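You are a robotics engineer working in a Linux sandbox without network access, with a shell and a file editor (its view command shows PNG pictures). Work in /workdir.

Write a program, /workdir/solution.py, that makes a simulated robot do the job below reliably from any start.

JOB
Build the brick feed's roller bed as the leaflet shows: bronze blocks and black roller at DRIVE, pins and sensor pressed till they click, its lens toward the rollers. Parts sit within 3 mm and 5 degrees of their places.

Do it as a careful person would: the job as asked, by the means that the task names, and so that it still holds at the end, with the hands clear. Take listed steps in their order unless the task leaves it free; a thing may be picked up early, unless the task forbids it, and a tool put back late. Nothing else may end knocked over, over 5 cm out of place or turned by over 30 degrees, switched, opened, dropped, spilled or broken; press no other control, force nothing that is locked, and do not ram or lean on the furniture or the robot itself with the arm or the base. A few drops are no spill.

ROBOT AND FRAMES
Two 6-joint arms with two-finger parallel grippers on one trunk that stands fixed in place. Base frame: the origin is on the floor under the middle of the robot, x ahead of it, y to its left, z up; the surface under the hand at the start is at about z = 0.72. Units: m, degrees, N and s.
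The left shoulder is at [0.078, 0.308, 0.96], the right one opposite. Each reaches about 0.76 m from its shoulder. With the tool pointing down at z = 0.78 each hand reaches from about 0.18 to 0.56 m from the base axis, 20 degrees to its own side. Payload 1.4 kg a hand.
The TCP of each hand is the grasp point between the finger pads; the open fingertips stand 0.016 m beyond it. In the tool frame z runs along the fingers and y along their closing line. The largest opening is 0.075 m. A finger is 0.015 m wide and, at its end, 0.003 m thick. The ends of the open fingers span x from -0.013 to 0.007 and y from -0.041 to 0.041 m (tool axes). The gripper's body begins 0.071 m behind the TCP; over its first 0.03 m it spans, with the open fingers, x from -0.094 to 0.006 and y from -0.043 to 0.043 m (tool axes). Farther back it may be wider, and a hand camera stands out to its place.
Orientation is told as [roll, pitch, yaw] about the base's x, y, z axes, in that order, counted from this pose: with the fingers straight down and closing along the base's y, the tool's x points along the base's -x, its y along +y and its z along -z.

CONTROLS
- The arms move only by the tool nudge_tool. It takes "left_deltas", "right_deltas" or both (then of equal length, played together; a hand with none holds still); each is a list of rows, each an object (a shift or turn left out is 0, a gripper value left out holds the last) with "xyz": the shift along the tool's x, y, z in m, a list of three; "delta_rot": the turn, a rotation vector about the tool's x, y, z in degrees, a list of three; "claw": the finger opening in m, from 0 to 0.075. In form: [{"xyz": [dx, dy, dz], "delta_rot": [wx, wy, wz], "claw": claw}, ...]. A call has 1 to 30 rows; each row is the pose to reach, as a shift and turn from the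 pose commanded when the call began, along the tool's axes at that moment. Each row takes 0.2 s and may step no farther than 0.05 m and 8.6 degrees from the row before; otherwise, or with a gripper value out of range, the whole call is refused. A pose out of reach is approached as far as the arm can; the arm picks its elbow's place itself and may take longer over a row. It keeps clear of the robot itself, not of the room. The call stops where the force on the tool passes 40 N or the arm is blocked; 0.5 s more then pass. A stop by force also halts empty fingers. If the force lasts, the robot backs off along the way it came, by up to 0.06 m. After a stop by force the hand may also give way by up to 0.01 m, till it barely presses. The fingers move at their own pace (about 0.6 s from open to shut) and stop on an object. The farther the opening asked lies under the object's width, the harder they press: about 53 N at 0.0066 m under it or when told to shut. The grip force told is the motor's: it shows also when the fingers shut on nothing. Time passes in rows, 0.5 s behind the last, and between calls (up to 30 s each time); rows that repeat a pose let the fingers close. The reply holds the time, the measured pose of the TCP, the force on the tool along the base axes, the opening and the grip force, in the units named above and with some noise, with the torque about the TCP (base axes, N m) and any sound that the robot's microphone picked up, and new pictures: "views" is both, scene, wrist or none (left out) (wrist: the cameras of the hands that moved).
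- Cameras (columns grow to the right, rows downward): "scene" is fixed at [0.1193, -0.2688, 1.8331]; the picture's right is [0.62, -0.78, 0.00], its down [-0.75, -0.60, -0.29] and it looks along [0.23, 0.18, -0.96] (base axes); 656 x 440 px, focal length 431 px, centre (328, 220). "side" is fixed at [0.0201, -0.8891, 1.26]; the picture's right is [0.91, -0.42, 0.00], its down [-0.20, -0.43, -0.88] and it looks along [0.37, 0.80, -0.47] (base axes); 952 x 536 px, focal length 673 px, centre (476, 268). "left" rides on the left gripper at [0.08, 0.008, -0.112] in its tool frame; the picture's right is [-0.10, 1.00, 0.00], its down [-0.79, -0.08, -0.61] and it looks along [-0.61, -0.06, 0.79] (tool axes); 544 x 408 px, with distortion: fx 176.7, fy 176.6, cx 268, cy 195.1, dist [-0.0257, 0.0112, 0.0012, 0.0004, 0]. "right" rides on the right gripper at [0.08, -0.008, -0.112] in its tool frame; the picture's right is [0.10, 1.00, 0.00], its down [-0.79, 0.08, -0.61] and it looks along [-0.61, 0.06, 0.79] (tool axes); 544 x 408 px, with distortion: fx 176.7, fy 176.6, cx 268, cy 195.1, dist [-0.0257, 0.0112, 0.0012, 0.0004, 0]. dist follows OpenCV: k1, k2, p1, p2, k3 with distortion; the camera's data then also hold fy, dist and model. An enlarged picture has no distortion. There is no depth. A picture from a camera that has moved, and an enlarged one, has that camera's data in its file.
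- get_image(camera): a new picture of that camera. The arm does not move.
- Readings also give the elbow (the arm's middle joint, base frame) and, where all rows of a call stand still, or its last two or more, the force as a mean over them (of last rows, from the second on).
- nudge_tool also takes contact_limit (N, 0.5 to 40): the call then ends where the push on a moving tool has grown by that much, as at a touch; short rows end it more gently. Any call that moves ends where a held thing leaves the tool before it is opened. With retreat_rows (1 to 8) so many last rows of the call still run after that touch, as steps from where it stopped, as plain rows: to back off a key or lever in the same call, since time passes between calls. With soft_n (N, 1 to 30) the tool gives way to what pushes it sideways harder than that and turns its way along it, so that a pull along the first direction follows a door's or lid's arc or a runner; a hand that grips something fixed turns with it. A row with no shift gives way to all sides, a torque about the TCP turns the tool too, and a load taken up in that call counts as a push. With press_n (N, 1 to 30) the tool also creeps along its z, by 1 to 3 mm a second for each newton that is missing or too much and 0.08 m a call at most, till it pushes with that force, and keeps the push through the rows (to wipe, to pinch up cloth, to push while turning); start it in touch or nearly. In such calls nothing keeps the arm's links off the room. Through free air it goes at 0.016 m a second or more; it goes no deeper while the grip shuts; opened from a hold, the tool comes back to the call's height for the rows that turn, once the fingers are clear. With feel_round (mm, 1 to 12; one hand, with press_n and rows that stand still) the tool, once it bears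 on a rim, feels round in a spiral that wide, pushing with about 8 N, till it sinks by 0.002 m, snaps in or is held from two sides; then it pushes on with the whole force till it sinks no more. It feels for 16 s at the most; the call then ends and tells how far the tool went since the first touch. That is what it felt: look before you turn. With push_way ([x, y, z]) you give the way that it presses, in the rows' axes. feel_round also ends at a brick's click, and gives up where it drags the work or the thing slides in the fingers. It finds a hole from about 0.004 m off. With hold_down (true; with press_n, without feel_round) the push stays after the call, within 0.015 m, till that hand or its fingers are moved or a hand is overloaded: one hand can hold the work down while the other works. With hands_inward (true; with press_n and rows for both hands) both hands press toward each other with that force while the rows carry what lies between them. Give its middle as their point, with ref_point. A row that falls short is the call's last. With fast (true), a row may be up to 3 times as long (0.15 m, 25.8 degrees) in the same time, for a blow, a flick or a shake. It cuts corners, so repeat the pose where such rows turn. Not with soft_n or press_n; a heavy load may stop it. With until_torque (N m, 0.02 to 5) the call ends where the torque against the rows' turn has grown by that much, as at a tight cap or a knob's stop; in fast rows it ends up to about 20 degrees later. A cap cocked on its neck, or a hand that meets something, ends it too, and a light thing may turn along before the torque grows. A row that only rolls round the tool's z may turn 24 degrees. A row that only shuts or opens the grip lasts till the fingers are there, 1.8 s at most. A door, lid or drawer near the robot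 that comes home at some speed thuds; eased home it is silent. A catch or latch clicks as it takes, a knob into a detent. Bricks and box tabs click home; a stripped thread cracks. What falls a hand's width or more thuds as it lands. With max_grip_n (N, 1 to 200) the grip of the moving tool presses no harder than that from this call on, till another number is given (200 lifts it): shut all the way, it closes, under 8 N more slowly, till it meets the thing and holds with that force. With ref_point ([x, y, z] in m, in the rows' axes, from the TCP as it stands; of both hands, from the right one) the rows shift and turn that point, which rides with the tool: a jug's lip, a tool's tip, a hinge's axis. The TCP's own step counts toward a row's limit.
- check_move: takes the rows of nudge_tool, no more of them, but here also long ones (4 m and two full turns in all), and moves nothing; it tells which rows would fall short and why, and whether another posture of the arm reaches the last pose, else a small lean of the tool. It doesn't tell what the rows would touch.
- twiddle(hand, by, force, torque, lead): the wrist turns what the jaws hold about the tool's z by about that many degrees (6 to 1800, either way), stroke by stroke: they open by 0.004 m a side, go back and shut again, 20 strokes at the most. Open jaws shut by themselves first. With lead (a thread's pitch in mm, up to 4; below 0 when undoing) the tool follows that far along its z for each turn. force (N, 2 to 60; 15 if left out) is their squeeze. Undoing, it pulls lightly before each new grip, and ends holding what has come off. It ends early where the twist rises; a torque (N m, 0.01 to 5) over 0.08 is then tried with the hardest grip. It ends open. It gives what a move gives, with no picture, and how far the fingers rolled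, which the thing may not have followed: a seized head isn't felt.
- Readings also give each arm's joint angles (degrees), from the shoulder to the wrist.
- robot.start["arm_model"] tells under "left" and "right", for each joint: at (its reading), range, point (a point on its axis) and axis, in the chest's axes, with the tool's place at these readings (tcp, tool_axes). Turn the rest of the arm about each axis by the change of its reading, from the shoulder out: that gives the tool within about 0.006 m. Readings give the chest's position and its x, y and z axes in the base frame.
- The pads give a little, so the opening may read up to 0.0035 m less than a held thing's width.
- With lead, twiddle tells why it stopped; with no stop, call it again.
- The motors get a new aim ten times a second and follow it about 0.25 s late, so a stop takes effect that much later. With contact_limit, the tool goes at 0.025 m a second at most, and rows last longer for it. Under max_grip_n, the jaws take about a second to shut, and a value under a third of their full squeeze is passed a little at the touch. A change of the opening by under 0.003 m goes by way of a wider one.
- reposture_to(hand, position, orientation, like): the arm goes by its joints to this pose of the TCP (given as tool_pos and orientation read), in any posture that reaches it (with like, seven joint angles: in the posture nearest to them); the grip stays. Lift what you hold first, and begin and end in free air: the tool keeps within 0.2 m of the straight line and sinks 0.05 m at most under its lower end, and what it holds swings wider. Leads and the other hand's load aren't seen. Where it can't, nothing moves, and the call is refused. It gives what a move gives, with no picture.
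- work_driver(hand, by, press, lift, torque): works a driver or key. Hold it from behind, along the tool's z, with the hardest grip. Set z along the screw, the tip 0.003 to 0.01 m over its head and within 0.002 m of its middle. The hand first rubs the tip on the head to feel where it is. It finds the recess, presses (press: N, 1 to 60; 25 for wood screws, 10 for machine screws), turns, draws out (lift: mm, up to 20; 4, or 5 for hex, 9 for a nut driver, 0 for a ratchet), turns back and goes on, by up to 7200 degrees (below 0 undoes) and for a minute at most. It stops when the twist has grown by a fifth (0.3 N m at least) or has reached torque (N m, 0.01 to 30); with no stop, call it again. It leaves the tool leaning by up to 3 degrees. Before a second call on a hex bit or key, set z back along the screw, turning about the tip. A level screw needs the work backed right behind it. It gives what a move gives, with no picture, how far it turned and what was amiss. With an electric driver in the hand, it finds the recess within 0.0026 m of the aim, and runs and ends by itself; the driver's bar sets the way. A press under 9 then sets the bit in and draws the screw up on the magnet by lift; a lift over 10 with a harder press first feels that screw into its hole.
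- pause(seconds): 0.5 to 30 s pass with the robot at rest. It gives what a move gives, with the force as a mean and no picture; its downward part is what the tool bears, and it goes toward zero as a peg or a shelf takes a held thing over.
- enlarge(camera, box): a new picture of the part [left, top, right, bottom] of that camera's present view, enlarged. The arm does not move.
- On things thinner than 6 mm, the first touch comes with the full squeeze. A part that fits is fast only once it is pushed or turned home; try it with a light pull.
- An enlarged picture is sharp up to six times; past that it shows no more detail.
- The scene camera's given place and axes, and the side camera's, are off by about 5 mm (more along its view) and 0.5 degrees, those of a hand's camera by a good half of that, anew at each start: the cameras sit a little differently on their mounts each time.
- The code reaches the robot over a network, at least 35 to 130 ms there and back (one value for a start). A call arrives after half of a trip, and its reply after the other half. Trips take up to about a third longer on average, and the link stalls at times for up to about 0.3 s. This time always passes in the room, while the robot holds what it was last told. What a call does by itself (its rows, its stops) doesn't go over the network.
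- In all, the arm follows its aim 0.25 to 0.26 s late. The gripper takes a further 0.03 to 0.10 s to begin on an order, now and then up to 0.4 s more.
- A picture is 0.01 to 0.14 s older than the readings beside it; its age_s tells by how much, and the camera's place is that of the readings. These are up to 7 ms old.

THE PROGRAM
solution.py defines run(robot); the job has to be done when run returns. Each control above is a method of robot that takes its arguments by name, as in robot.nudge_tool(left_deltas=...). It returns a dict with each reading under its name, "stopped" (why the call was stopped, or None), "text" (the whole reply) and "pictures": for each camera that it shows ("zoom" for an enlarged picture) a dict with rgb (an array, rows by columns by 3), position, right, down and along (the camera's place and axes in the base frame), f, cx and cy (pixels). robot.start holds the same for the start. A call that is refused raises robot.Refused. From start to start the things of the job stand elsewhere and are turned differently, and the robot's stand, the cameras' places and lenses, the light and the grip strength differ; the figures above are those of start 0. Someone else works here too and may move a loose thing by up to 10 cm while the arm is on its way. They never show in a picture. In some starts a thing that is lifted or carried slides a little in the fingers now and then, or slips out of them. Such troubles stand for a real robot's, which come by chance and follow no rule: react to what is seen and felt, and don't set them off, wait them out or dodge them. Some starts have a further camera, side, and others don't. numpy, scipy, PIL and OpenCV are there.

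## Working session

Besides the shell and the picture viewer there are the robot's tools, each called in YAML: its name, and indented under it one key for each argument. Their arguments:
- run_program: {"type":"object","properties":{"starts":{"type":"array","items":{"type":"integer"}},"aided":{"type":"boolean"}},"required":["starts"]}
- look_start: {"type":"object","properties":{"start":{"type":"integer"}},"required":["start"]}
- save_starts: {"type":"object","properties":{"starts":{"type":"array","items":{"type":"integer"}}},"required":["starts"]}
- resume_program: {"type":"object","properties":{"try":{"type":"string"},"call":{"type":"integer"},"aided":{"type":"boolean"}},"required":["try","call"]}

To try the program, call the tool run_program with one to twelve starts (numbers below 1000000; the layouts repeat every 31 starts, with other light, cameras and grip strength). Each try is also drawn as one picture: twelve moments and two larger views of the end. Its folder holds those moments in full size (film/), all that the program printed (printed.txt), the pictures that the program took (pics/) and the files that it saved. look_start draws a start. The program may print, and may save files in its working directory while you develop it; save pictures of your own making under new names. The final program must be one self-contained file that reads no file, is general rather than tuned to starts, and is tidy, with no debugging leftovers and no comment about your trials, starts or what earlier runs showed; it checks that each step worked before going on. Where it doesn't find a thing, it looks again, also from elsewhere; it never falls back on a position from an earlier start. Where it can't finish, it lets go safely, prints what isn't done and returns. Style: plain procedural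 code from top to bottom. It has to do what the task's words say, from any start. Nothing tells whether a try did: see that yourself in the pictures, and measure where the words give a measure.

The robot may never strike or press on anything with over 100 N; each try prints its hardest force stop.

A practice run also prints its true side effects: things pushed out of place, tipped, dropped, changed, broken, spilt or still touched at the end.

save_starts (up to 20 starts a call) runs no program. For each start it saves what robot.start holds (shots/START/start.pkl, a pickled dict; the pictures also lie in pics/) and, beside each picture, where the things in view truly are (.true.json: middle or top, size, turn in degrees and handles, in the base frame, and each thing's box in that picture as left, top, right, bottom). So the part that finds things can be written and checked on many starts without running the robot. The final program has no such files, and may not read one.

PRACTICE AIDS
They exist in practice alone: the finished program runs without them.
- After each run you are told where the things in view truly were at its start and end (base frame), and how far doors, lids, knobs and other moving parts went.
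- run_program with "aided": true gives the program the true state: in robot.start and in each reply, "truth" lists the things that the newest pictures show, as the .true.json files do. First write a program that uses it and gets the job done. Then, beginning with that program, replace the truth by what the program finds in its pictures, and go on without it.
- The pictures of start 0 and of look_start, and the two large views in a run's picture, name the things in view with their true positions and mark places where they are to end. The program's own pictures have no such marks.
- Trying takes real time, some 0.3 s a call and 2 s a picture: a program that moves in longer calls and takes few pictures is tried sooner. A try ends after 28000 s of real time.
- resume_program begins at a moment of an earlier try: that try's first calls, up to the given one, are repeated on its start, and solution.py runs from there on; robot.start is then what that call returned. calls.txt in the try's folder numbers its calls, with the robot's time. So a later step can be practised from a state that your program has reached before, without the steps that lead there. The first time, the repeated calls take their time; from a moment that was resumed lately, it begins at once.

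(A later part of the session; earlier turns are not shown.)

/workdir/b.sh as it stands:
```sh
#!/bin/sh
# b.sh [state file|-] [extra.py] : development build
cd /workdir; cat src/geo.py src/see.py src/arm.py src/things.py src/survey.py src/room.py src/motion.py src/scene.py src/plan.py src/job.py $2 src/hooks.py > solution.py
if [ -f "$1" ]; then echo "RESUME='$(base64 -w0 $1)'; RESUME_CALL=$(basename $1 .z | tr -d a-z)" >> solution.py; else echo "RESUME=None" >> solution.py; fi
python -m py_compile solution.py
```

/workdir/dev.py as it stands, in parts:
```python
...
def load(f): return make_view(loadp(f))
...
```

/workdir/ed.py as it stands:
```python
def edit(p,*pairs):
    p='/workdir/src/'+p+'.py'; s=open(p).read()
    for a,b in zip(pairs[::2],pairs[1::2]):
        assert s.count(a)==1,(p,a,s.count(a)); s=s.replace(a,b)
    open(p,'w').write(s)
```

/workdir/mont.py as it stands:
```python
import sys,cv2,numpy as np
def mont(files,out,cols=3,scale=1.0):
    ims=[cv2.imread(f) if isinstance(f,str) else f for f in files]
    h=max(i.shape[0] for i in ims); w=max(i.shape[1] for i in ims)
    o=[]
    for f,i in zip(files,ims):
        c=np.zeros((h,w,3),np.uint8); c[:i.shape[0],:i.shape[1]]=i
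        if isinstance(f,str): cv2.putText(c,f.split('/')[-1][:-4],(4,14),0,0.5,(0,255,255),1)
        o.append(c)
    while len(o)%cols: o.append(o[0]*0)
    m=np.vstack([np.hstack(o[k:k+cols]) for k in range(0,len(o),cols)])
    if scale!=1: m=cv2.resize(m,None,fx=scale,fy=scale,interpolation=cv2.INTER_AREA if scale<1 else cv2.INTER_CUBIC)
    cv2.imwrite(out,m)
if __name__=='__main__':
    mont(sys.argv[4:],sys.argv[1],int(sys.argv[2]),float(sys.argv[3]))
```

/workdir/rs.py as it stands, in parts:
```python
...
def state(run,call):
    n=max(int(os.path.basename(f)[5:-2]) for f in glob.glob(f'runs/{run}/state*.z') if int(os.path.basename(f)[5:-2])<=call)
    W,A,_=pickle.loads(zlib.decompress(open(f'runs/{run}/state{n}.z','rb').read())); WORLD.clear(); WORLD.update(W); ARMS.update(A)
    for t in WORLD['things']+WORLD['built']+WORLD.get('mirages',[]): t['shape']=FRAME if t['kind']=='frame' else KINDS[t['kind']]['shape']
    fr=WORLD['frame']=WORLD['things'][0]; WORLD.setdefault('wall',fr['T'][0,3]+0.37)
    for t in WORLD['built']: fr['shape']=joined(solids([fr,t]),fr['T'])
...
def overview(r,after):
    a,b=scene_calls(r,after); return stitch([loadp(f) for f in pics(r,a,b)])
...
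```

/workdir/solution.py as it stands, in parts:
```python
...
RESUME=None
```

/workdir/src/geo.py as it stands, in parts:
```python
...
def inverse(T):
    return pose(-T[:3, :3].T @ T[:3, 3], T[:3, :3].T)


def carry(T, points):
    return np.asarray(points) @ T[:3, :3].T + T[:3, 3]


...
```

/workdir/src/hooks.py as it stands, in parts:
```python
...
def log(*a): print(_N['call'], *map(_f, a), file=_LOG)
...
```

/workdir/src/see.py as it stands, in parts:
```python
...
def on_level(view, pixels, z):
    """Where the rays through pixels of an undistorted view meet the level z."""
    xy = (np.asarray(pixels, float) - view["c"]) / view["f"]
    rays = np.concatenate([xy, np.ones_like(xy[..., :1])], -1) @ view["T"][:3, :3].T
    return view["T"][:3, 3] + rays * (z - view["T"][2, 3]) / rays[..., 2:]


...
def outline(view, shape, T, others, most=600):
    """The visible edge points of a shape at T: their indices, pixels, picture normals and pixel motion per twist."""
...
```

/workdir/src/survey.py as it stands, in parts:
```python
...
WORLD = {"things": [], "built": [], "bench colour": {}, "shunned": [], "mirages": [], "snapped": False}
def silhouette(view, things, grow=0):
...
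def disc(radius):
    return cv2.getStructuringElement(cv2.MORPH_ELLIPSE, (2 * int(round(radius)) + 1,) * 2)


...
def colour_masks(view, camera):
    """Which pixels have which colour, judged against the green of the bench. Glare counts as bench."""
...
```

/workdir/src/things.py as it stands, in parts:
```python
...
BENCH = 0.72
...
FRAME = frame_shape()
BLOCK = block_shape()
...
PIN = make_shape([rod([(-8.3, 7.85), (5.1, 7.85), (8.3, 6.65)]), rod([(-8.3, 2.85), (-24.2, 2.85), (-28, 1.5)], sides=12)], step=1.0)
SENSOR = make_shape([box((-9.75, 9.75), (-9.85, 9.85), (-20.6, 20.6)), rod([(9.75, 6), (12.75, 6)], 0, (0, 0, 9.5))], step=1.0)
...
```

```bash
cd /workdir; for s in 31 45 37; do echo == $s; grep -B9 -A9 -m1 MISHAP runs/022_start$s/log.txt | grep -v checkpoint | cut -c1-200; done
```

```text
== 31
291   > nudge_tool l {'max_grip_n': 200} F [ 0.4  0.4 -1. ] w 24.50 g 0.00  
312 plan nylon block 0 6.40 [717.2  69.9 732.7]
312 plan nylon block 1 2.98 [717.2  69.9 732.7]
315   see block 0.94 [ 4.2  1.3 -3.4 -0.  -0.1  0.4]
315 TAKE left 5.14 lean 55.43 cant 0.29 open 34.90 q [18.2 88.7 26.  14.6 89.2 -5.2]
317   see block 0.87 [ 4.2  0.1 -7.8  0.3  0.9  0.1]
326 grasp miss [-1.8  0.4  8.5 -0.5 -1.5  0. ]
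327   > nudge_tool l {'max_grip_n': 40} F [-0.1  0.1  1.5] w 0.00 g 2.40  
327 MISHAP the fingers missed a nylon block
329   > nudge_tool l {'max_grip_n': 200} F [-2.8  0.2 -0.1] w 5.70 g 0.00  
330   > nudge_tool l {'contact_limit': 30} F [-4.4  1.6 -0.1] w 5.70 g 0.10  
351 plan nylon block 0 inf [726.   70.4 732.7]
351 plan nylon block 1 inf [726.   70.4 732.7]
351 plan nylon block 2 4.19 [726.   70.4 732.7]
354   see block 0.97 [ 1.6  2.7 -1.   0.   0.1  0.6]
354 TAKE left 4.25 lean 58.33 cant 22.40 open 43.90 q [ 19.3  85.6  35.6   5.2  88.  -32.1]
356   see block 0.96 [ 2.5  0.9 -1.1  0.   0.1  0.2]
360 grasp miss [ 0.1  0.3 -0.7 -0.  -0.1  0.1]
== 45
574 BUILT pin
574 plan pin 0 3.01 [417.    7.8 727.6]
574 plan pin 1 2.49 [417.    7.8 727.6]
579   see pin 0.87 [ 1.6  0.2  2.9 -1.   0.1 -0.5]
579 TAKE right 2.51 lean 21.44 cant -19.33 open 25.90 q [ 46.1  45.3 100.5  10.4  91.5 -61.9]
581   see pin 0.86 [ 1.1 -1.1  1.4 -1.3  0.7 -0.7]
583 grasp miss [-0.1  0.2  0.8 -0.   0.1 -0.3]
584   > nudge_tool r {'max_grip_n': 40} F [-1.  -0.8  2.6] w 0.00 g 25.40  
584 MISHAP the fingers missed a pin
586   > nudge_tool r {'max_grip_n': 200} F [-0.3 -0.1 -0.6] w 6.20 g 0.00  
587   > nudge_tool r {'contact_limit': 30} F [ 0.2  0.1 -0.4] w 6.20 g 0.00  
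604 plan pin 0 5.50 [420.4  11.6 727.8]
604 plan pin 1 5.50 [420.4  11.6 727.8]
604 plan pin 2 5.50 [420.4  11.6 727.8]
607   see pin 0.93 [ 1.2 -0.2  0.6 -0.6 -0.4 -3. ]
607 TAKE left 5.58 lean 51.00 cant 10.14 open 22.00 q [ 32.9  43.7 124.3 -34.6  69.5 -34.4]
609   see pin 0.95 [0.4 0.7 0.  0.3 0.3 0.2]
610 grasp miss [ 0.7 -0.7  1.6 -0.3  0.1  0. ]
== 37
373   see roller 0.84 [ 3.4 -2.3 -2.4  0.9  0.   1. ]
373 TAKE right 0.28 lean 20.36 cant 0.02 open 52.40 q [  -4.7   56.4   74.3   49.8   71.5 -101.7]
375   see roller 0.85 [-0.4  0.1 -1.2 -0.1  0.2 -0.1]
381 grasp miss [-3.   0.3 -2.3  0.   0.3 -0.1]
382   > nudge_tool r {'max_grip_n': 50} F [ 0.2 -0.2  0.3] w 35.00 g 45.80  
384   see roller 0.88 [-0.1  2.1 -0.8  0.5  0.1  0. ]
384 in hand [-0.1  2.1 -0.7  0.5  0.1  0. ]
384 PUT right 0.23 [  0.  -90.   50.7   0.   -5.   -0. ] q [18.7 53.5 73.8 27.4 99.1 11. ]
385   > nudge_tool r {} F [-1.6  0.2  0. ] w 0.00 g 18.70 STOP stopped in row 9 (right hand): the held thing left the tool; the commanded pose is now the measured one
385 MISHAP stopped in row 9 (right hand): the held thing left the tool; the commanded pose is now the measured one
387   > nudge_tool r {'contact_limit': 30} F [-0.5 -0.2  0. ] w 0.00 g 19.40  
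406 plan steel roller 0 0.24 [ 517.2 -326.4  742. ]
409   see roller 0.88 [-0.1 -0.2 -4.5  1.5  0.4  0.8]
409 TAKE right 0.29 lean 20.47 cant -0.15 open 52.40 q [  -4.5   56.4   74.3   49.9   71.3 -101.9]
411   see roller 0.87 [-0.7 -1.7 -1.1 -0.   0.2 -0.3]
416 grasp miss [-1.5  0.9 -1.1 -0.   0.1 -0. ]
417   > nudge_tool r {'max_grip_n': 50} F [-0.2  0.2  0.6] w 34.90 g 45.80  
419   see roller 0.89 [-0.7  1.5 -1.1  0.3 -0.2 -0.1]
419 in hand [-0.7  1.5 -1.1  0.3 -0.2 -0.1]
```

```bash
cd /workdir; awk '/plan drive/{p=1} /plan bar/{p=0} p{print}' runs/022_start32/log.txt | grep -E "plan|TAKE|MISHAP|BUILT|SHOVE|RAKE|set down|in hand|PUT|STOP|heard" | cut -c1-210
```

```text
301 plan drive roller 0 0.42 [ 404.  -276.5  738.6]
303 TAKE right 0.43 lean 26.13 cant 0.28 open 52.40 q [  9.6  36.4 114.1  31.4 115.  103.1]
312 in hand [ 0.2 -0.9  0.2  0.1  0.4 -0. ]
312 PUT right 0.36 [ 0.  90.  50.7 10.  -5.   0.4] q [ 40.9  60.8  62.   24.7 100.6  42.1]
313   > nudge_tool r {} F [ 1.1  0.5 -0.6] w 0.00 g 38.80 STOP stopped in row 9 (right hand): the held thing left the tool; the commanded pose is now the measured one
313 MISHAP stopped in row 9 (right hand): the held thing left the tool; the commanded pose is now the measured one
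333 plan drive roller 0 0.43 [ 403.6 -275.6  739.1]
335 TAKE right 0.44 lean 26.05 cant 0.23 open 52.40 q [  9.8  36.6 113.8  31.9 114.8 103.6]
344 in hand [ 0.5 -0.7  0.4  0.  -0.6 -0. ]
344 PUT right 0.37 [ 0.  90.  50.7 10.  -5.   0.4] q [ 41.1  62.   59.7  26.7 101.7  42. ]
349 in hand [ 0.6 -0.6 -0.7  1.5 -0.3  0.1]
359 in hand [-0.9  0.5  1.  -0.4  0.3  0.1]
364 BUILT drive roller
364 plan steel roller 0 0.21 [ 471.2 -276.4  739.2]
366 TAKE right 0.26 lean 10.59 cant -0.02 open 52.40 q [  4.   44.9  96.3  35.5  78.4 -83.3]
373 in hand [-0.2  0.4  0.2 -0.2 -0.2 -0.2]
373 PUT right 0.42 [ 0.  30.  50.7 10.  -5.   0.4] q [32.4 64.4 51.4 43.3 88.6 35.5]
374   > nudge_tool r {} F [-0.6  0.7 -0.5] w 0.00 g 40.40 STOP stopped in row 9 (right hand): the held thing left the tool; the commanded pose is now the measured one
374 MISHAP stopped in row 9 (right hand): the held thing left the tool; the commanded pose is now the measured one
395 plan steel roller 0 0.21 [ 463.  -279.7  740.7]
398 TAKE right 0.26 lean 10.26 cant -0.07 open 52.40 q [  4.3  42.4  99.5  34.3  78.7 -83. ]
405 in hand [-0.2  2.6  1.5 -0.  -0.4  0.3]
405 PUT right 0.42 [ 0.  30.  50.7 10.  -5.   0.4] q [32.5 64.2 52.  42.7 88.6 36. ]
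410 in hand [-0.2  0.6 -3.3  0.  -0.1 -0.1]
416 in hand [-0.7 -0.5  0.6 -0.6 -0.   0. ]
421 BUILT steel roller
421 plan steel roller 0 0.21 [ 537.1 -276.5  739.5]
423 TAKE right 0.27 lean 10.84 cant 0.08 open 52.40 q [  3.5  57.7  71.   48.   78.4 -83.8]
434 in hand [-0.4  0.6 -0.5 -0.5 -0.2 -0.1]
434 PUT right 0.21 [  0.  -90.   50.7  -0.   -5.   -0. ] q [23.7 53.9 71.3 38.  95.5 25.6]
439 in hand [ 0.4 -0.2  0.1  0.3 -0.2  0. ]
448 in hand [-0.2 -0.1  0.2 -0.   0.   0.1]
453 BUILT steel roller
453 plan steel roller 0 0.40 [ 604.2 -276.7  739.6]
456 TAKE right 0.44 lean 22.29 cant -10.03 open 52.40 q [ -0.   64.8  57.9  44.8  69.2 -87.4]
463 MISHAP a steel roller is not in the fingers as it should be
464   > reposture_to r {} F [-1.2 -0.2 -0.5] w 0.00 g 40.40 STOP stopped (right hand): the held thing left the tool; the commanded pose is now the measured one
484 plan steel roller 0 0.43 [ 605.3 -277.1  739.3]
486 TAKE right 0.44 lean 23.44 cant 10.13 open 52.40 q [  4.7  66.5  54.8  47.9 111.1  97.4]
494 in hand [ 0.1 -1.2  0.4 -0.3  0.5 -0.3]
494 PUT right 0.23 [ -0.  -30.   50.7  -7.8  15.6 178.7] q [ 31.5  52.8  74.9  28.1 101.4  31.5]
499 in hand [-0.5  0.4 -0.3 -0.4 -0.   0.2]
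506 in hand [-0.7 -0.2  1.2 -0.5  0.5 -0.1]
511 BUILT steel roller
```

```bash
cd /workdir; for s in 31 32 33 34 37 39 40 45 47 50; do echo -n "$s: "; awk '/ gap /{g=$3" "$4} /BUILT (pin|sensor)/{printf "%s %s | ", $3, g}' runs/022_start$s/log.txt; grep -c HOME runs/022_start$s/log.txt; done; ls runs/022_start31/film; grep -h -o -E "heard[^|]*" runs/022_start*/log.txt | sort | uniq -c | sort -rn | head
```

```text
31: pin 0.86 True | pin 1.55 True | pin 0.64 True | pin 0.60 True | sensor 0.77 True | 1
32: pin 1.06 True | pin 0.56 True | pin 0.90 True | pin 0.77 True | sensor 0.90 True | 3
33: pin 1.12 True | pin 1.22 True | pin 1.72 True | pin 0.66 True | sensor 0.66 True | 2
34: pin 0.54 True | pin 0.90 True | pin 0.48 True | pin 0.36 True | sensor 0.95 True | 2
37: pin 1.13 True | pin 0.93 True | pin 0.44 True | pin 0.94 True | sensor 0.66 True | 0
39: pin 1.42 True | pin 1.04 True | pin 0.53 True | pin 0.22 True | sensor 0.55 True | 1
40: pin 0.63 True | pin 1.52 True | pin 0.78 True | 0
45: pin 1.58 True | pin 0.93 True | pin 0.78 True | pin 1.14 True | sensor 0.54 True | 0
47: pin 0.98 True | pin 0.45 True | pin 1.79 True | pin 0.70 True | sensor 0.78 True | 0
50: pin 0.98 True | pin 1.53 True | pin 0.39 True | 0
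00_0s.png
01_72s.png
02_114s.png
03_176s.png
04_266s.png
05_393s.png
06_488s.png
07_720s.png
08_989s.png
09_1219s.png
10_1424s.png
11_1609s.png
     25 heard: snap 
     21 heard: snap
```

```bash
cd /workdir; python -c "
import cv2,glob,numpy as np
ims=[]
for s in (31,32,33,34,37,39,45,47):
    f=sorted(glob.glob(f'runs/022_start{s}/o*_sensor.jpg'))[-1]; im=cv2.resize(cv2.imread(f),(400,300)); cv2.putText(im,str(s),(5,25),0,0.8,(255,255,255),2); ims.append(im)
cv2.imwrite('x.png',np.vstack([np.hstack(ims[:4]),np.hstack(ims[4:])]))"
```

```text
(no output)
```

View /workdir/x.png

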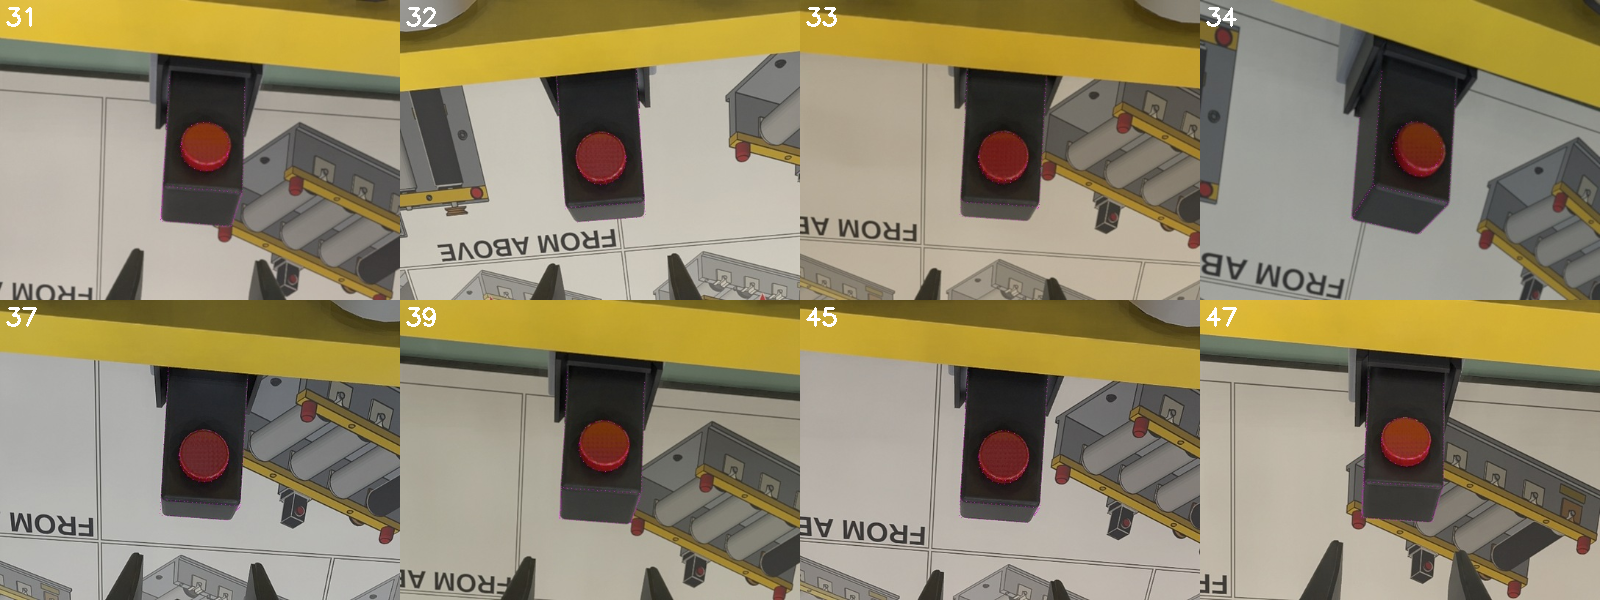

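View /workdir/runs/022_start33/film.png

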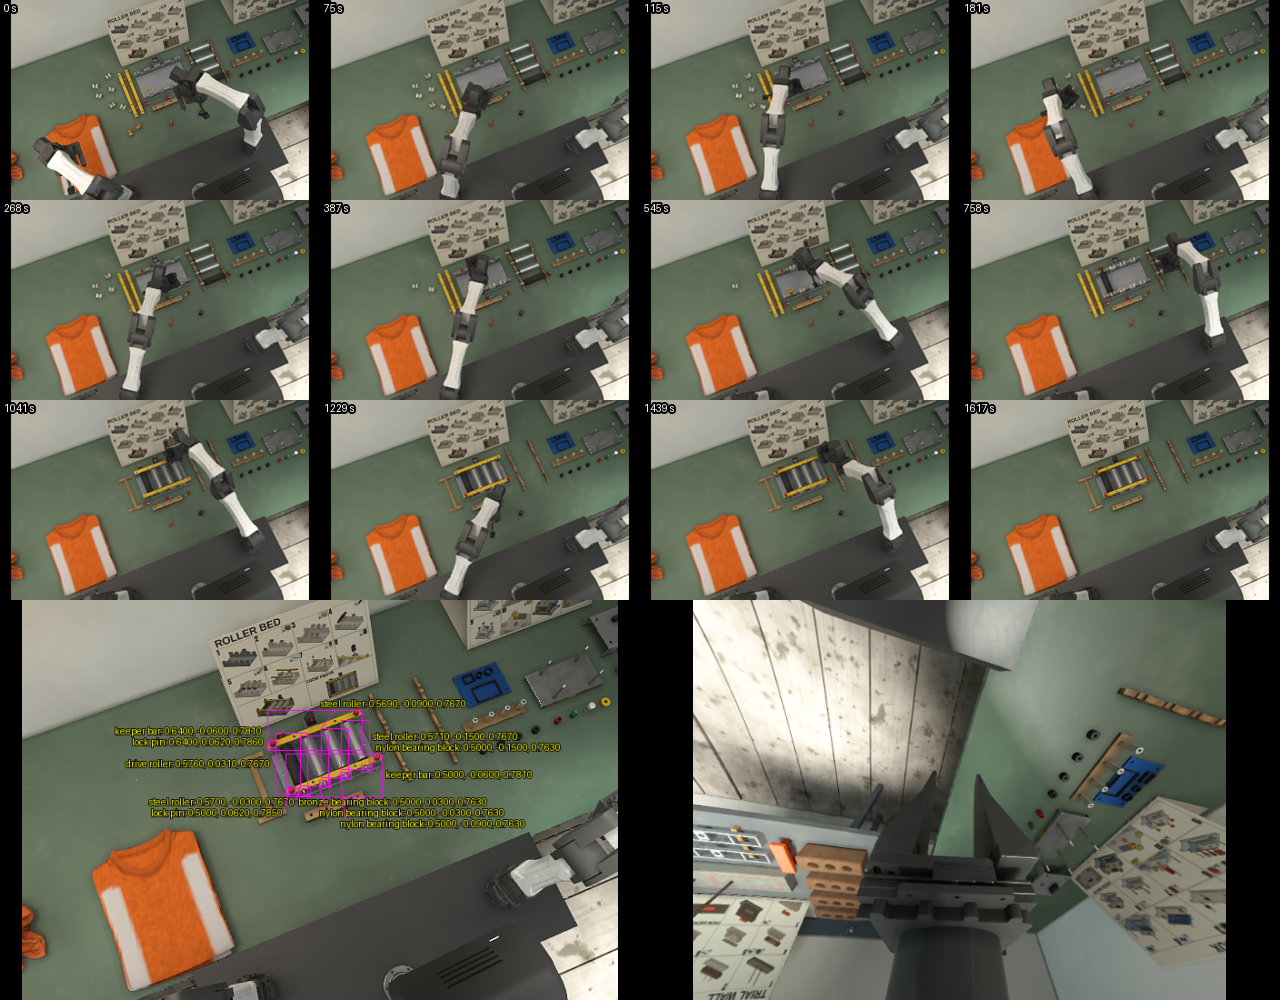

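```bash
cd /workdir; python - <<'EOF'
import glob,re,pickle
for f in sorted(glob.glob('runs/01[5-9]*/log.txt')+glob.glob('runs/02*/log.txt')):
    L=open(f).read().split('\n'); last=None; drop=-9
    R=None
    for i,l in enumerate(L):
        if ' plan ' in l: last=l
        if ' DROP ' in l: drop=int(l.split()[0])
        if 'MISHAP' in l and ('left the tool' in l or 'not in the fingers' in l) and int(l.split()[0])-drop>6:
            c=int(l.split()[0]); nxt=next((x for x in L[i:] if ' plan ' in x),'')
            prev=next(x for x in L[i-1::-1] if re.search('PUT|grasp miss|hover|push|direct|press',x))
            m=re.search(r'row (\d+)',l)
            print(f.split('/')[1],c,'row',m and m.group(1),prev.split()[1],'|',re.sub(r' +',' ',last[last.find('plan')+5:]),'->',re.sub(r' +',' ',nxt[nxt.find('plan')+5:]))
EOF
```

```text
015_start1 39 row None grasp | bronze block 0 0.26 [376.3 281.5 732.5] -> bronze block 0 0.26 [317.4 263.8 732.3]
015_start1 861 row 6 grasp | pin 1 3.55 [415.1 -24.3 727.6] -> pin 0 2.81 [419.3 -29.7 727.6]
015_start14 666 row 26 PUT | pin 0 0.30 [ 316.4 -221. 727.8] -> pin 0 inf [ 499.9 -193. 727.6]
017_start19 409 row 10 PUT | bar 0 1.07 [516. 214.5 735.8] -> bar 0 1.12 [509.9 213.6 735.9]
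017_start2 814 row 6 grasp | sensor 1 1.90 [ 313.8 -170.8 740.9] -> sensor 0 inf [ 332.7 -192.7 729.7]
017_start6 446 row 9 PUT | drive roller 0 0.37 [ 466.8 -314.2 740.4] -> drive roller 0 0.37 [ 466. -311.2 740.3]
017_start6 710 row 19 direct | pin 1 1.55 [ 465.7 -131.3 727.7] -> pin 0 0.49 [ 356.9 -159.2 727.9]
018_start6 154 row 9 PUT | nylon block 0 0.68 [508.2 221.6 732.8] -> nylon block 0 0.76 [425.3 225.7 732.7]
018_start6 365 row 25 PUT | drive roller 0 0.37 [ 466.8 -314.2 740.4] -> drive roller 0 4.71 [565.3 82.2 780.3]
018_start8 123 row 11 PUT | nylon block 0 0.41 [616.6 158.5 732.9] -> nylon block 0 0.54 [561.9 156.4 733. ]
018_start8 378 row 8 PUT | steel roller 0 0.27 [ 553.4 -381.4 743.5] -> steel roller 0 0.24 [ 544.3 -380.8 743.9]
019_start16 401 row 8 PUT | steel roller 0 0.21 [ 467.6 -486. 740.5] -> steel roller 0 0.21 [ 467.4 -483.3 739.9]
019_start16 451 row 6 grasp | steel roller 0 0.27 [ 534.4 -486.2 740.4] -> steel roller 0 0.38 [ 533.9 -485.2 740. ]
022_start32 313 row 9 PUT | drive roller 0 0.42 [ 404. -276.5 738.6] -> drive roller 0 0.43 [ 403.6 -275.6 739.1]
022_start32 374 row 9 PUT | steel roller 0 0.21 [ 471.2 -276.4 739.2] -> steel roller 0 0.21 [ 463. -279.7 740.7]
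022_start32 463 row None grasp | steel roller 0 0.40 [ 604.2 -276.7 739.6] -> steel roller 0 0.43 [ 605.3 -277.1 739.3]
022_start32 718 row 10 PUT | pin 0 0.35 [301.4 -61.6 727.8] -> pin 0 0.36 [302.3 -10.9 727.9]
022_start37 385 row 9 PUT | steel roller 0 0.25 [ 514.7 -326.6 740.5] -> steel roller 0 0.24 [ 517.2 -326.4 742. ]
022_start50 386 row 6 grasp | bar 0 0.20 [496.9 157.1 730.3] -> bar 0 0.40 [512. 207.8 731.5]
```

```bash
cd /workdir; python - <<'EOF'
import glob,re
for f in sorted(glob.glob('runs/01[5-9]*/log.txt')+glob.glob('runs/02*/log.txt')):
    L=open(f).read().split('\n'); out=[]
    for i,l in enumerate(L[:-3]):
        if ' plan ' in l and ' plan ' not in L[i+1]:
            j=i+1
            while j<len(L)-1 and ('see frame' in L[j] or '>' in L[j]): j+=1
            m=re.search(r'see (\w+) ([\d.]+)',L[j])
            if m and float(m.group(2))<0.55 and not any('DROP' in x or 'MISHAP' in x for x in L[:i]):
                nxt=next((x for x in L[j:] if ' plan ' in x),'')
                out.append(re.sub(r' +',' ',l+' -> '+nxt))
    if out: print(f.split('/')[1],out)
EOF
```

```text
015_start16 ['80 plan nylon block 0 0.51 [465.2 99.1 732.9] -> 98 plan nylon block 0 0.36 [399.7 83.9 732.9]']
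017_start2 ['21 plan bronze block 0 0.29 [354.7 217. 732.4] -> 32 plan bronze block 0 0.29 [371.1 165.3 732.5]']
018_start11 ['255 plan nylon block 2 4.67 [777.5 202.9 732.7] -> 281 plan nylon block 0 inf [427.6 117.4 732.7]']
018_start5 ['20 plan bronze block 0 0.27 [359.1 23.4 732.6] -> 31 plan bronze block 0 0.29 [366.4 106.5 732.5]']
018_start7 ['109 plan nylon block 0 0.27 [354. 76.9 732.9] -> 130 plan nylon block 0 0.31 [428.3 78.6 732.8]']
019_start15 ['55 plan bronze block 0 0.68 [248.3 147.2 732.5] -> 232 plan bronze block 0 inf [421.2 353. 732.6]']
019_start16 ['132 plan nylon block 0 0.73 [592.4 45.3 732.8] -> 160 plan nylon block 0 0.69 [580.2 97. 732.8]']
022_start39 ['124 plan nylon block 0 0.40 [598. 171.7 732.7] -> 127 plan nylon block 0 0.43 [674.7 292. 732.7]']
022_start40 ['219 plan nylon block 0 0.88 [680.3 348.2 732.7] -> 222 plan nylon block 0 0.88 [658.6 284.5 731. ]']
```

```bash
cd /workdir; grep -E "plan|MISHAP|BUILT|DROP" runs/019_start15/log.txt | head -12 | cut -c1-120; sed -n 54,75p runs/019_start15/calls.txt; echo; grep -E "plan|MISHAP|BUILT|DROP" runs/018_start11/log.txt | tail -n +18 | head -12 | cut -c1-120; sed -n 254,268p runs/018_start11/calls.txt
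```

```text
21 plan bronze block 0 0.27 [376.5 224.2 732.5]
55 BUILT bronze block
55 plan bronze block 0 0.68 [248.3 147.2 732.5]
58 MISHAP a bronze block is not where it was
101 MISHAP a bronze block is missing
136 MISHAP a bronze block is missing
171 MISHAP a bronze block is missing
206 MISHAP a bronze block is missing
232 plan bronze block 0 inf [421.2 353.  732.6]
232 plan bronze block 1 inf [421.2 353.  732.6]
232 plan bronze block 2 inf [421.2 353.  732.6]
232 MISHAP a bronze block can't be reached
54 108.4 s enlarge
55 108.9 s enlarge
56 115.2 s nudge_tool
57 115.3 s enlarge
58 115.8 s enlarge
59 117.1 s reposture_to
60 118.3 s nudge_tool
61 120.6 s nudge_tool
62 121.5 s reposture_to
63 128.3 s nudge_tool
64 128.4 s enlarge
65 128.5 s enlarge
66 128.6 s enlarge
67 128.7 s enlarge
68 128.8 s enlarge
69 128.9 s enlarge
70 129.1 s enlarge
71 129.2 s enlarge
72 129.3 s enlarge
73 129.4 s enlarge
74 129.5 s enlarge
75 129.6 s enlarge

255 plan nylon block 1 inf [777.5 202.9 732.7]
255 plan nylon block 2 4.67 [777.5 202.9 732.7]
261 MISHAP a nylon block is not where it was
281 plan nylon block 0 inf [427.6 117.4 732.7]
281 plan nylon block 1 inf [427.6 117.4 732.7]
281 plan nylon block 2 3.56 [427.6 117.4 732.7]
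285 MISHAP a nylon block is not where it was
313 plan nylon block 0 inf [462.3  60.5 757. ]
313 plan nylon block 1 inf [462.3  60.5 757. ]
313 plan nylon block 2 4.36 [462.3  60.5 757. ]
316 plan nylon block 0 inf [ 729.  -140.2  728.8]
316 plan nylon block 1 inf [ 729.  -140.2  728.8]
254 817.9 s enlarge
255 822.4 s enlarge
256 859.0 s nudge_tool
257 860.4 s nudge_tool
258 869.0 s nudge_tool
259 871.4 s nudge_tool
260 871.8 s enlarge
261 876.2 s enlarge
262 907.0 s reposture_to
263 913.7 s nudge_tool
264 917.2 s nudge_tool
265 918.4 s reposture_to
266 926.1 s nudge_tool
267 928.1 s nudge_tool
268 928.6 s enlarge
```

```bash
cd /workdir; cat > x.py <<'EOF'
from ed import edit
edit('hooks', '''    if not RESUME: _N['scene'] = dict(robot.start['pictures']['scene'])''', '''    if not RESUME and 'scene' not in robot.start.get('pictures', {}): _N['proxy'].start = dict(robot.start, pictures=robot.get_image(camera='scene')['pictures'])
    if not RESUME: _N['scene'] = dict(_N['proxy'].start['pictures']['scene'])''')
EOF
python x.py; echo "def DEV_STEPS(steps): return steps[:1]" > ex1.py; ./b.sh - ex1.py
```

```text
(no output)
```

resume_program:
  try: "019_start15"
  call: 63

```text
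start 15: the program ran to its end; ended at 1165 s after 321 calls; force stops 0; side effects: none; picture: runs/023_start15/film.png
truly, at the start (base frame, m): bronze bearing block middle [0.225, 0.147, 0.733], turned 141.0 degrees; bronze bearing block middle [0.354, 0.223, 0.733], turned 12.0 degrees; nylon bearing block middle [0.573, 0.214, 0.733], turned -103.0 degrees; nylon bearing block middle [0.44, 0.206, 0.733], turned -78.0 degrees; nylon bearing block middle [0.65, 0.33, 0.733], turned -94.0 degrees; nylon bearing block middle [0.529, 0.199, 0.733], turned -84.0 degrees; nylon bearing block middle [0.588, 0.271, 0.733], turned -94.0 degrees; nylon bearing block middle [0.654, 0.235, 0.733], turned -109.0 degrees; drive roller middle [0.411, -0.331, 0.74], turned -180.0 degrees; steel roller middle [0.478, -0.325, 0.74], turned 180.0 degrees; steel roller middle [0.543, -0.325, 0.74], turned -180.0 degrees; steel roller middle [0.61, -0.325, 0.74], turned -180.0 degrees; keeper bar middle [0.516, 0.154, 0.733], turned -2.0 degrees; keeper bar middle [0.51, 0.109, 0.733], turned 0.0 degrees; lock pin middle [0.233, -0.001, 0.728], turned 57.0 degrees; lock pin middle [0.428, 0.057, 0.728], turned -149.0 degrees
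truly, at the end (base frame, m): bronze bearing block middle [0.59, 0.03, 0.763], turned -90.0 degrees; bronze bearing block middle [0.45, 0.03, 0.763], turned -90.0 degrees; nylon bearing block middle [0.573, 0.214, 0.733], turned -103.0 degrees; nylon bearing block middle [0.44, 0.206, 0.733], turned -78.0 degrees; nylon bearing block middle [0.65, 0.33, 0.733], turned -94.0 degrees; nylon bearing block middle [0.529, 0.199, 0.733], turned -84.0 degrees; nylon bearing block middle [0.588, 0.271, 0.733], turned -94.0 degrees; nylon bearing block middle [0.654, 0.235, 0.733], turned -109.0 degrees; drive roller middle [0.411, -0.331, 0.74], turned -180.0 degrees; steel roller middle [0.478, -0.325, 0.74], turned 180.0 degrees; steel roller middle [0.543, -0.325, 0.74], turned -180.0 degrees; steel roller middle [0.61, -0.325, 0.74], turned -180.0 degrees; keeper bar middle [0.516, 0.154, 0.733], turned -2.0 degrees; keeper bar middle [0.476, 0.084, 0.725], turned 0.0 degrees; lock pin middle [0.233, -0.001, 0.728], turned 57.0 degrees; lock pin middle [0.426, 0.056, 0.728], turned -149.0 degrees
Trying again: the fingers missed a bronze block
Trying again: the fingers missed a bronze block
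Trying again: a bronze block is not where it was
Not done: 6 x nylon block, 1 x drive roller, 3 x steel roller, 2 x bar, 4 x pin, 1 x sensor
```

```bash
cd /workdir; grep -v -E "checkpoint|max_grip|see frame" runs/023_start15/log.txt | cut -c1-170 | head -90
```

```text
2   > nudge_tool l {'views': 'wrist'} F [-0.4 -0.5 -0.4] w 74.90 g 0.10  
3   see tips 0.96 [ 0.4 -2.3  1.   0.1  0.2  0.2]
6   > nudge_tool r {'views': 'wrist'} F [-0.4  0.3 -0.8] w 74.90 g 0.10  
7   see tips 0.99 [ 2.5 -1.6  2.4 -0.1 -0.1 -0. ]
34 plan bronze block 0 1.14 [489.6  29.3 740.5]
36   see block 0.68 [-4.7 -1.  -0.1 -1.8  3.5 -2.8]
37 plan bronze block 0 inf [459.5  33.2 786.1]
37 plan bronze block 1 3.32 [459.5  33.2 786.1]
39   see block 0.65 [ 4.2 -2.7  4.8  1.9 -5.6  0.4]
40 plan bronze block 0 0.36 [473.1  29.  763.8]
43   see block 0.91 [-0.2 -0.5 -2.   0.1  0.4 -0.4]
43   see block 0.90 [-0.5  1.5 -1.4  2.9 -2.4 -0. ]
43 seat [-0.2 -0.5 -1.   0.1  0.4 -0.4]
43 gap 0.57 False
43 gap 0.57 False
43 BUILT bronze block
49 plan bronze block 0 inf [492.   36.9 739. ]
49 plan bronze block 1 inf [492.   36.9 739. ]
49 plan bronze block 2 4.72 [492.   36.9 739. ]
51   see block 0.67 [ 2.8 -1.1 -1.2  0.3  0.6  0.3]
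52 plan bronze block 0 inf [495.6  36.  738. ]
52 plan bronze block 1 inf [495.6  36.  738. ]
52 plan bronze block 2 4.65 [495.6  36.  738. ]
54   see block 1.00 [-10.    4.6  -4.5   0.3   0.5   0.1]
54 TAKE left 7.29 lean 23.80 cant -22.05 open 45.00 q [22.7 71.1 49.6 58.  66.1 22.6]
56   see block 0.30 [ 6.8  3.1  2.8 -0.3 -0.1 -0.5]
65 grasp miss [-4.6 12.  40.   0.8  2.5  1.3]
66 MISHAP the fingers missed a bronze block
69   > nudge_tool l {'contact_limit': 30} F [ 0.5 -0.1 -1.7] w 5.90 g 0.10  
93 plan bronze block 0 inf [495.1  28.8 735.5]
93 plan bronze block 1 inf [495.1  28.8 735.5]
93 plan bronze block 2 4.56 [495.1  28.8 735.5]
95   see block 0.70 [-4.5 -0.4  4.9  0.1 -0.6 -0.7]
95 TAKE left 5.82 lean 4.55 cant 0.68 open 42.50 q [32.2 67.7 50.8 55.5 92.7 34.2]
98   see block 1.00 [-0.3 -0.1 -0.1  0.   0.   0. ]
100 grasp miss [-1.   1.5  0.8  0.1  0.1 -0.1]
101 MISHAP the fingers missed a bronze block
104   > nudge_tool l {'contact_limit': 30} F [ 0.6  0.  -0.9] w 6.30 g 0.00  
128 plan bronze block 0 inf [495.1  35.8 735.7]
128 plan bronze block 1 inf [495.1  35.8 735.7]
128 plan bronze block 2 4.33 [495.1  35.8 735.7]
130   see block 0.50 [-14.7  -3.7  -3.    0.1   0.5  -1.7]
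131 plan bronze block 0 inf [501.6  33.6 737.9]
131 plan bronze block 1 inf [501.6  33.6 737.9]
131 plan bronze block 2 4.46 [501.6  33.6 737.9]
133   see block 0.55 [ 7.9 -2.1  5.8 -0.   3.  -0.4]
134 plan bronze block 0 inf [509.3  27.3 740.4]
134 plan bronze block 1 inf [509.3  27.3 740.4]
134 plan bronze block 2 2.64 [509.3  27.3 740.4]
137   see block 0.17 [ 0.5  0.8 -0.3 -0.3 -0.5  0.6]
138 MISHAP a bronze block is not where it was
141   > nudge_tool l {'contact_limit': 30} F [-0.4 -0.5 -0.9] w 43.00 g 0.00  
184 plan bronze block 0 inf [158.7 120.2 732.5]
184 plan bronze block 1 inf [158.7 120.2 732.5]
184 plan bronze block 2 inf [158.7 120.2 732.5]
184 RAKE 6.93
187   see bar 1.00 [-1.   4.3  3.4  1.3 -0.  -0.2]
187 TAKE right 6.77 lean 25.06 cant -1.48 open 28.50 q [ 50.5  72.6  41.5  48.6 109.8  47.8]
189   see bar 1.00 [-0.8 -0.   0.1  0.2 -0.1  0.1]
192 grasp miss [ 0.5 -0.1 -0.7 -0.2 -0.1  0.1]
195   see bar 1.00 [ 0.8  0.2 -0.9  0.1 -0.1 -0.1]
195 in hand [ 0.8  0.2 -0.9  0.1 -0.1 -0.1]
195 stroke 5.77
198   see block 0.97 [ 2.4 -1.8 -0.4  0.2 -0.1 -0.5]
199   see bar 0.99 [ 0.3  0.5 -0.4  0.   0.3 -0. ]
199 in hand [ 0.3  0.5 -0.4  0.   0.3 -0. ]
199 stroke 5.64
199 q [ 63.5  33.3  95.2  49.3  85.2 -86.5]
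204 rake at [ 0.5 -3.3 -5.3] [ 1.  -0.8  1.3]
205 rake at [ 0.7 -5.8 -8.8] [-0.1 -1.  -1.4]
209   see block 0.36 [-16.4   6.4   6.6   1.1   0.3  -6.5]
210 raked to [165.9 114.8 732.3  -0.3   0.  153.6]
211   see bar 0.98 [-0.5  0.1  1.3  1.5  0.4  0.2]
211 in hand [-0.5  0.1  1.3  1.5  0.4  0.2]
211 stroke 5.19
211 q [ 63.3  33.3  95.4  49.2  86.7 -86.5]
216 rake at [ 1.9 -2.8 -4.2] [ 0.1  0.  -0.3]
217 rake at [ 1.5 -4.3 -7.7] [-0.8 -2.2 -0.8]
221   see block 0.40 [-15.9   8.5   7.1   0.1   1.  -12.7]
222 raked to [171.8 112.2 732.3  -0.1   0.1 156.7]
223   see bar 0.99 [-0.1  1.9  3.8  3.9  0.8  0.1]
223 in hand [-0.   1.6  3.9  3.9  0.8  0.1]
223 stroke 4.42
223 q [ 67.4  33.6  93.   52.3  95.7 -82.3]
228 rake at [ 0.2 -3.1 -2.4] [-0.7  0.9  0.4]
229 rake at [-0.1 -1.7 -5.2] [-0.2  0.4 -0.4]
233   see block 0.40 [-20.7  11.4   4.    1.2   0.  -12. ]
234 raked to [182.9 106.  732.5   0.9   0.  162.8]
235   see bar 1.00 [-0.7  1.7  4.2  4.1  1.1  0.1]
235 in hand [-0.7  1.4  4.3  4.1  1.1  0.1]
```

```bash
cd /workdir; grep -v -E "checkpoint|max_grip|see frame" runs/023_start15/log.txt | cut -c1-170 | tail -n +91 | head -40; python -c "
import cv2,glob,numpy as np
fs=[sorted(glob.glob('runs/023_start15/o%04d_*'%c))[0] for c in (36,54,98,198,209,211)]
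ims=[cv2.resize(cv2.imread(f),(480,360)) for f in fs]
cv2.imwrite('x.png',np.vstack([np.hstack(ims[:3]),np.hstack(ims[3:])]))"
```

```text
235 stroke 3.46
235 q [ 70.7  34.8  90.6  55.5 104.7 -78.7]
240 rake at [ 0.6 -2.1 -2. ] [-1.2 -1.   0.7]
241 rake at [ 0.3 -3.9 -5.6] [ 0.4  1.1 -1.9]
245   see block 0.27 [-16.8   7.7   2.2   0.1   1.8 -15.4]
246 raked to [194.8  95.7 732.4   0.3   0.6 160.6]
247   see bar 0.85 [-0.6  2.   3.8  4.3  1.5 -0.1]
247 in hand [-0.5  1.7  3.9  4.3  1.5 -0.1]
247 stroke 2.64
247 q [ 67.3  34.1  94.9  50.6 104.4 -82.3]
252 rake at [ 0.2 -4.  -2.4] [-0.3  0.5  1.2]
253 rake at [-2.2 -4.9 -5.2] [ 1.5  1.1 -2.5]
257   see block 0.29 [-15.5  14.6   1.7   0.7   0.6 -17. ]
258 raked to [205.5  90.8 732.    0.3   0.6 168.1]
260   see bar 0.78 [ 0.1  0.6  6.5 -0.1 -5.   0.2]
260 in hand [-0.5  0.6  6.5 -0.1 -5.   0.2]
262 set down [-30.9 -23.3   6.2   1.5  -0.2   0.1]
284 plan bronze block 0 1.94 [208.1  90.6 732.3]
284 plan bronze block 1 1.94 [208.1  90.6 732.3]
287   see block 0.86 [-5.8  1.5  0.8 -1.2  1.   0.1]
287 TAKE left 2.84 lean 39.71 cant -1.17 open 34.40 q [ 37.8  52.1 106.6  52.   65.8  32.2]
289   see block 0.80 [-0.6 -0.5  0.1  0.5  0.6  0. ]
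291 grasp miss [ 0.8 -0.8  1.6 -0.1 -0.   0. ]
294   see block 0.94 [-0.8  0.9  1.9 -0.3  0.4 -2. ]
294 in hand [-0.7  0.9  1.9 -0.3  0.4 -2. ]
294 PUT left 0.65 [ 70.   90.   61.8   4.7  -4.7 -89.9] q [ 13.2  66.3  59.   35.2  53.1 110.5]
300   see block 0.90 [-0.5 -0.4 -0.5  3.5 -0.3 -0.5]
300 in hand [ 0.3 -0.4 -0.4  3.4  0.   1.4]
302 hover [0. 0. 0.] [-3.  -0.4 30.3] F [-0.1  0.7 -0.4] turn [ 0.1 -0.   0.1]
303 push 22.70 [0. 0. 0.] -> [-2.8 -0.1 25.5] F [-3.1 -0.3  0.6]
304 push 22.70 [-0.  -0.  -0.7] -> [-2.3 -0.9 25.4] F [0.1 0.3 0.7]
305 push 22.70 [-0.  -0.  -1.4] -> [-2.2 -1.5 25.2] F [0.7 0.5 2. ]
306 push 24.20 [ 0.7  0.  -1.7] -> [ 1.3  0.9 23.5] F [ 0.3 -1.   0.4]
307 push 19.40 [ 0.4  0.  -1.7] -> [ 0.9  0.2 15.9] F [-2.3 -0.3  0.5]
308 push 13 [-0. -0. -1.] -> [1.  0.4 9.2] F [-3.9 -0.1  0.3]
309   see block 0.91 [-0.2  0.7 -0.6  3.3 -0.4 -0.9]
309 in hand [ 0.3  0.7 -0.5  3.3  0.  -0. ]
309 in at [1.3 1.8 8.7]
314   see block 0.94 [ 0.2  0.4 -2.   1.6 -0.2  0.2]
314   see block 0.90 [ -0.5   0.6 -13.5  -2.3   0.1   0.5]
```

View /workdir/x.png

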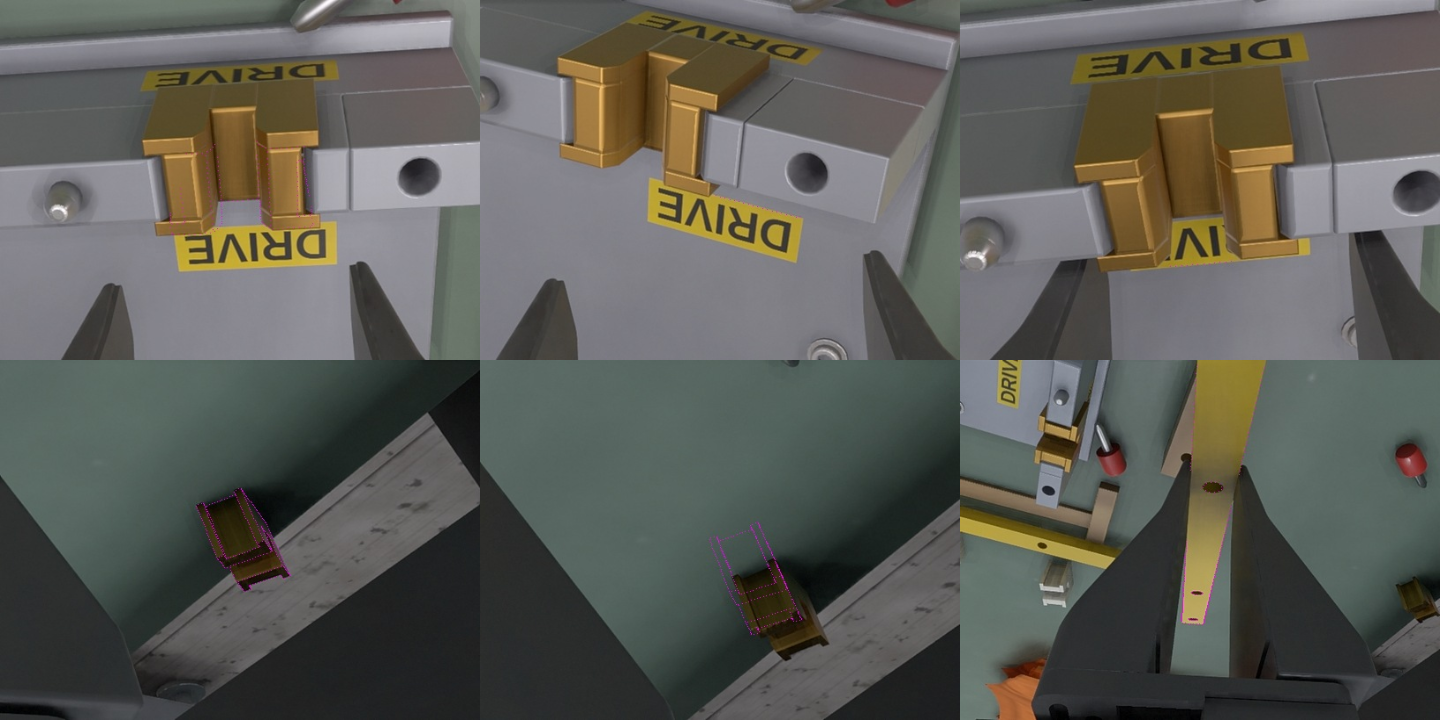

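```bash
cd /workdir; export OMP_NUM_THREADS=1; cat > x.py <<'EOF'
exec(open('rs.py').read())
for run in ('022_start33','022_start47','022_start34'):
    state(run,200); F=WORLD['frame']['T']; v=overview(run,0); v['T']=WORLD['scene error']@v['T']
    m=colour_masks(v,'scene'); y=(m['yellow']|m['bronze'])&silhouette(v,[(FRAME,F)])
    n,lab=cv2.connectedComponents(cv2.morphologyEx(y.astype(np.uint8),cv2.MORPH_CLOSE,disc(4)))
    for k in range(1,n):
        px=np.argwhere(lab==k)[:,::-1]
        if len(px)<25: continue
        p=carry(inverse(F),on_level(v,px,BENCH+0.0062))*1000; e=carry(inverse(F),v['T'][:3,3])*1000
        q=e+(p-e)*((-76-e[0])/(p[:,:1]-e[0]))
        print(run,len(px),'floor',p.min(0)[:2],p.max(0)[:2],'wall',q.min(0)[1:],q.max(0)[1:])
EOF
python x.py
```

```text
022_start33 1157 floor [-35.79  69.89] [-23.83 109.85] wall [ 83.26 137.5 ] [120.58 172.08]
022_start33 191 floor [-74.42  69.23] [-72.   108.76] wall [70.15 11.86] [109.41  20.43]
022_start47 928 floor [-35.77  70.13] [-24.18 109.64] wall [ 96.08 250.48] [129.54 302.93]
022_start34 915 floor [-35.74  70.11] [-23.9  109.95] wall [ 61.1  190.26] [ 95.23 233.83]
022_start34 96 floor [-74.91  78.62] [-73.14 110.11] wall [78.11 12.06] [109.25  21.52]
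```

```bash
cd /workdir; export OMP_NUM_THREADS=1; cat > x.py <<'EOF'
exec(open('dev.py').read())
import collections
N=collections.defaultdict(list); SH={'block':BLOCK,'pin':PIN,'sensor':SENSOR}
for run in glob.glob('runs/022_*')+['runs/023_start15']:
    for c,name,v,T,sp,others,out in pickle.load(open(run+'/raw.pkl','rb'))[1]:
        if name in SH and out[2]>0.55:
            v=dict(v,rgb=np.zeros((408,544,3),np.uint8),memo={}); n=len(outline(v,SH[name],out[0],others)['uv']); N[name].append(n)
            if n<75: print(run,c,name,n,round(out[2],2))
for k,a in N.items(): print(k,len(a),np.percentile(a,[0,1,5,25,50]))
EOF
python x.py | tail -40
```

```text
runs/022_start39 562 pin 71 0.93
runs/022_start39 568 pin 71 0.99
runs/022_start47 455 pin 55 0.91
runs/022_start47 461 pin 56 0.95
runs/022_start47 578 pin 72 0.92
runs/022_start47 578 pin 72 0.9
runs/022_start33 552 pin 49 0.88
runs/022_start33 558 pin 51 0.98
runs/022_start33 716 pin 40 0.9
runs/022_start40 463 pin 68 0.89
runs/022_start40 470 pin 55 0.93
runs/022_start40 547 pin 72 0.93
runs/022_start40 547 pin 72 0.92
runs/022_start31 624 pin 66 0.98
runs/022_start31 624 pin 63 0.98
runs/022_start31 633 pin 73 0.86
runs/022_start31 639 pin 74 0.91
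runs/022_start31 657 pin 47 0.98
runs/022_start31 722 pin 68 0.96
runs/022_start45 474 pin 67 0.91
runs/022_start45 480 pin 60 0.95
runs/022_start45 508 pin 68 0.97
runs/022_start45 514 pin 67 0.99
runs/022_start45 613 pin 62 0.62
runs/022_start45 613 pin 64 0.83
runs/022_start45 615 pin 63 0.86
runs/022_start45 654 pin 72 1.0
runs/022_start45 654 pin 70 1.0
runs/022_start34 476 pin 72 0.86
runs/022_start34 481 pin 70 0.93
runs/022_start34 506 pin 59 0.83
runs/022_start34 512 pin 63 0.89
runs/022_start34 554 pin 64 0.89
runs/022_start34 559 pin 72 0.93
runs/022_start34 559 pin 72 0.94
runs/023_start15 54 block 19 1.0
runs/023_start15 98 block 12 1.0
block 689 [ 12.   144.16 171.4  237.   277.  ]
pin 325 [40.  49.  60.4 80.  96. ]
sensor 80 [ 79.    79.79 100.8  151.5  179.5 ]
```

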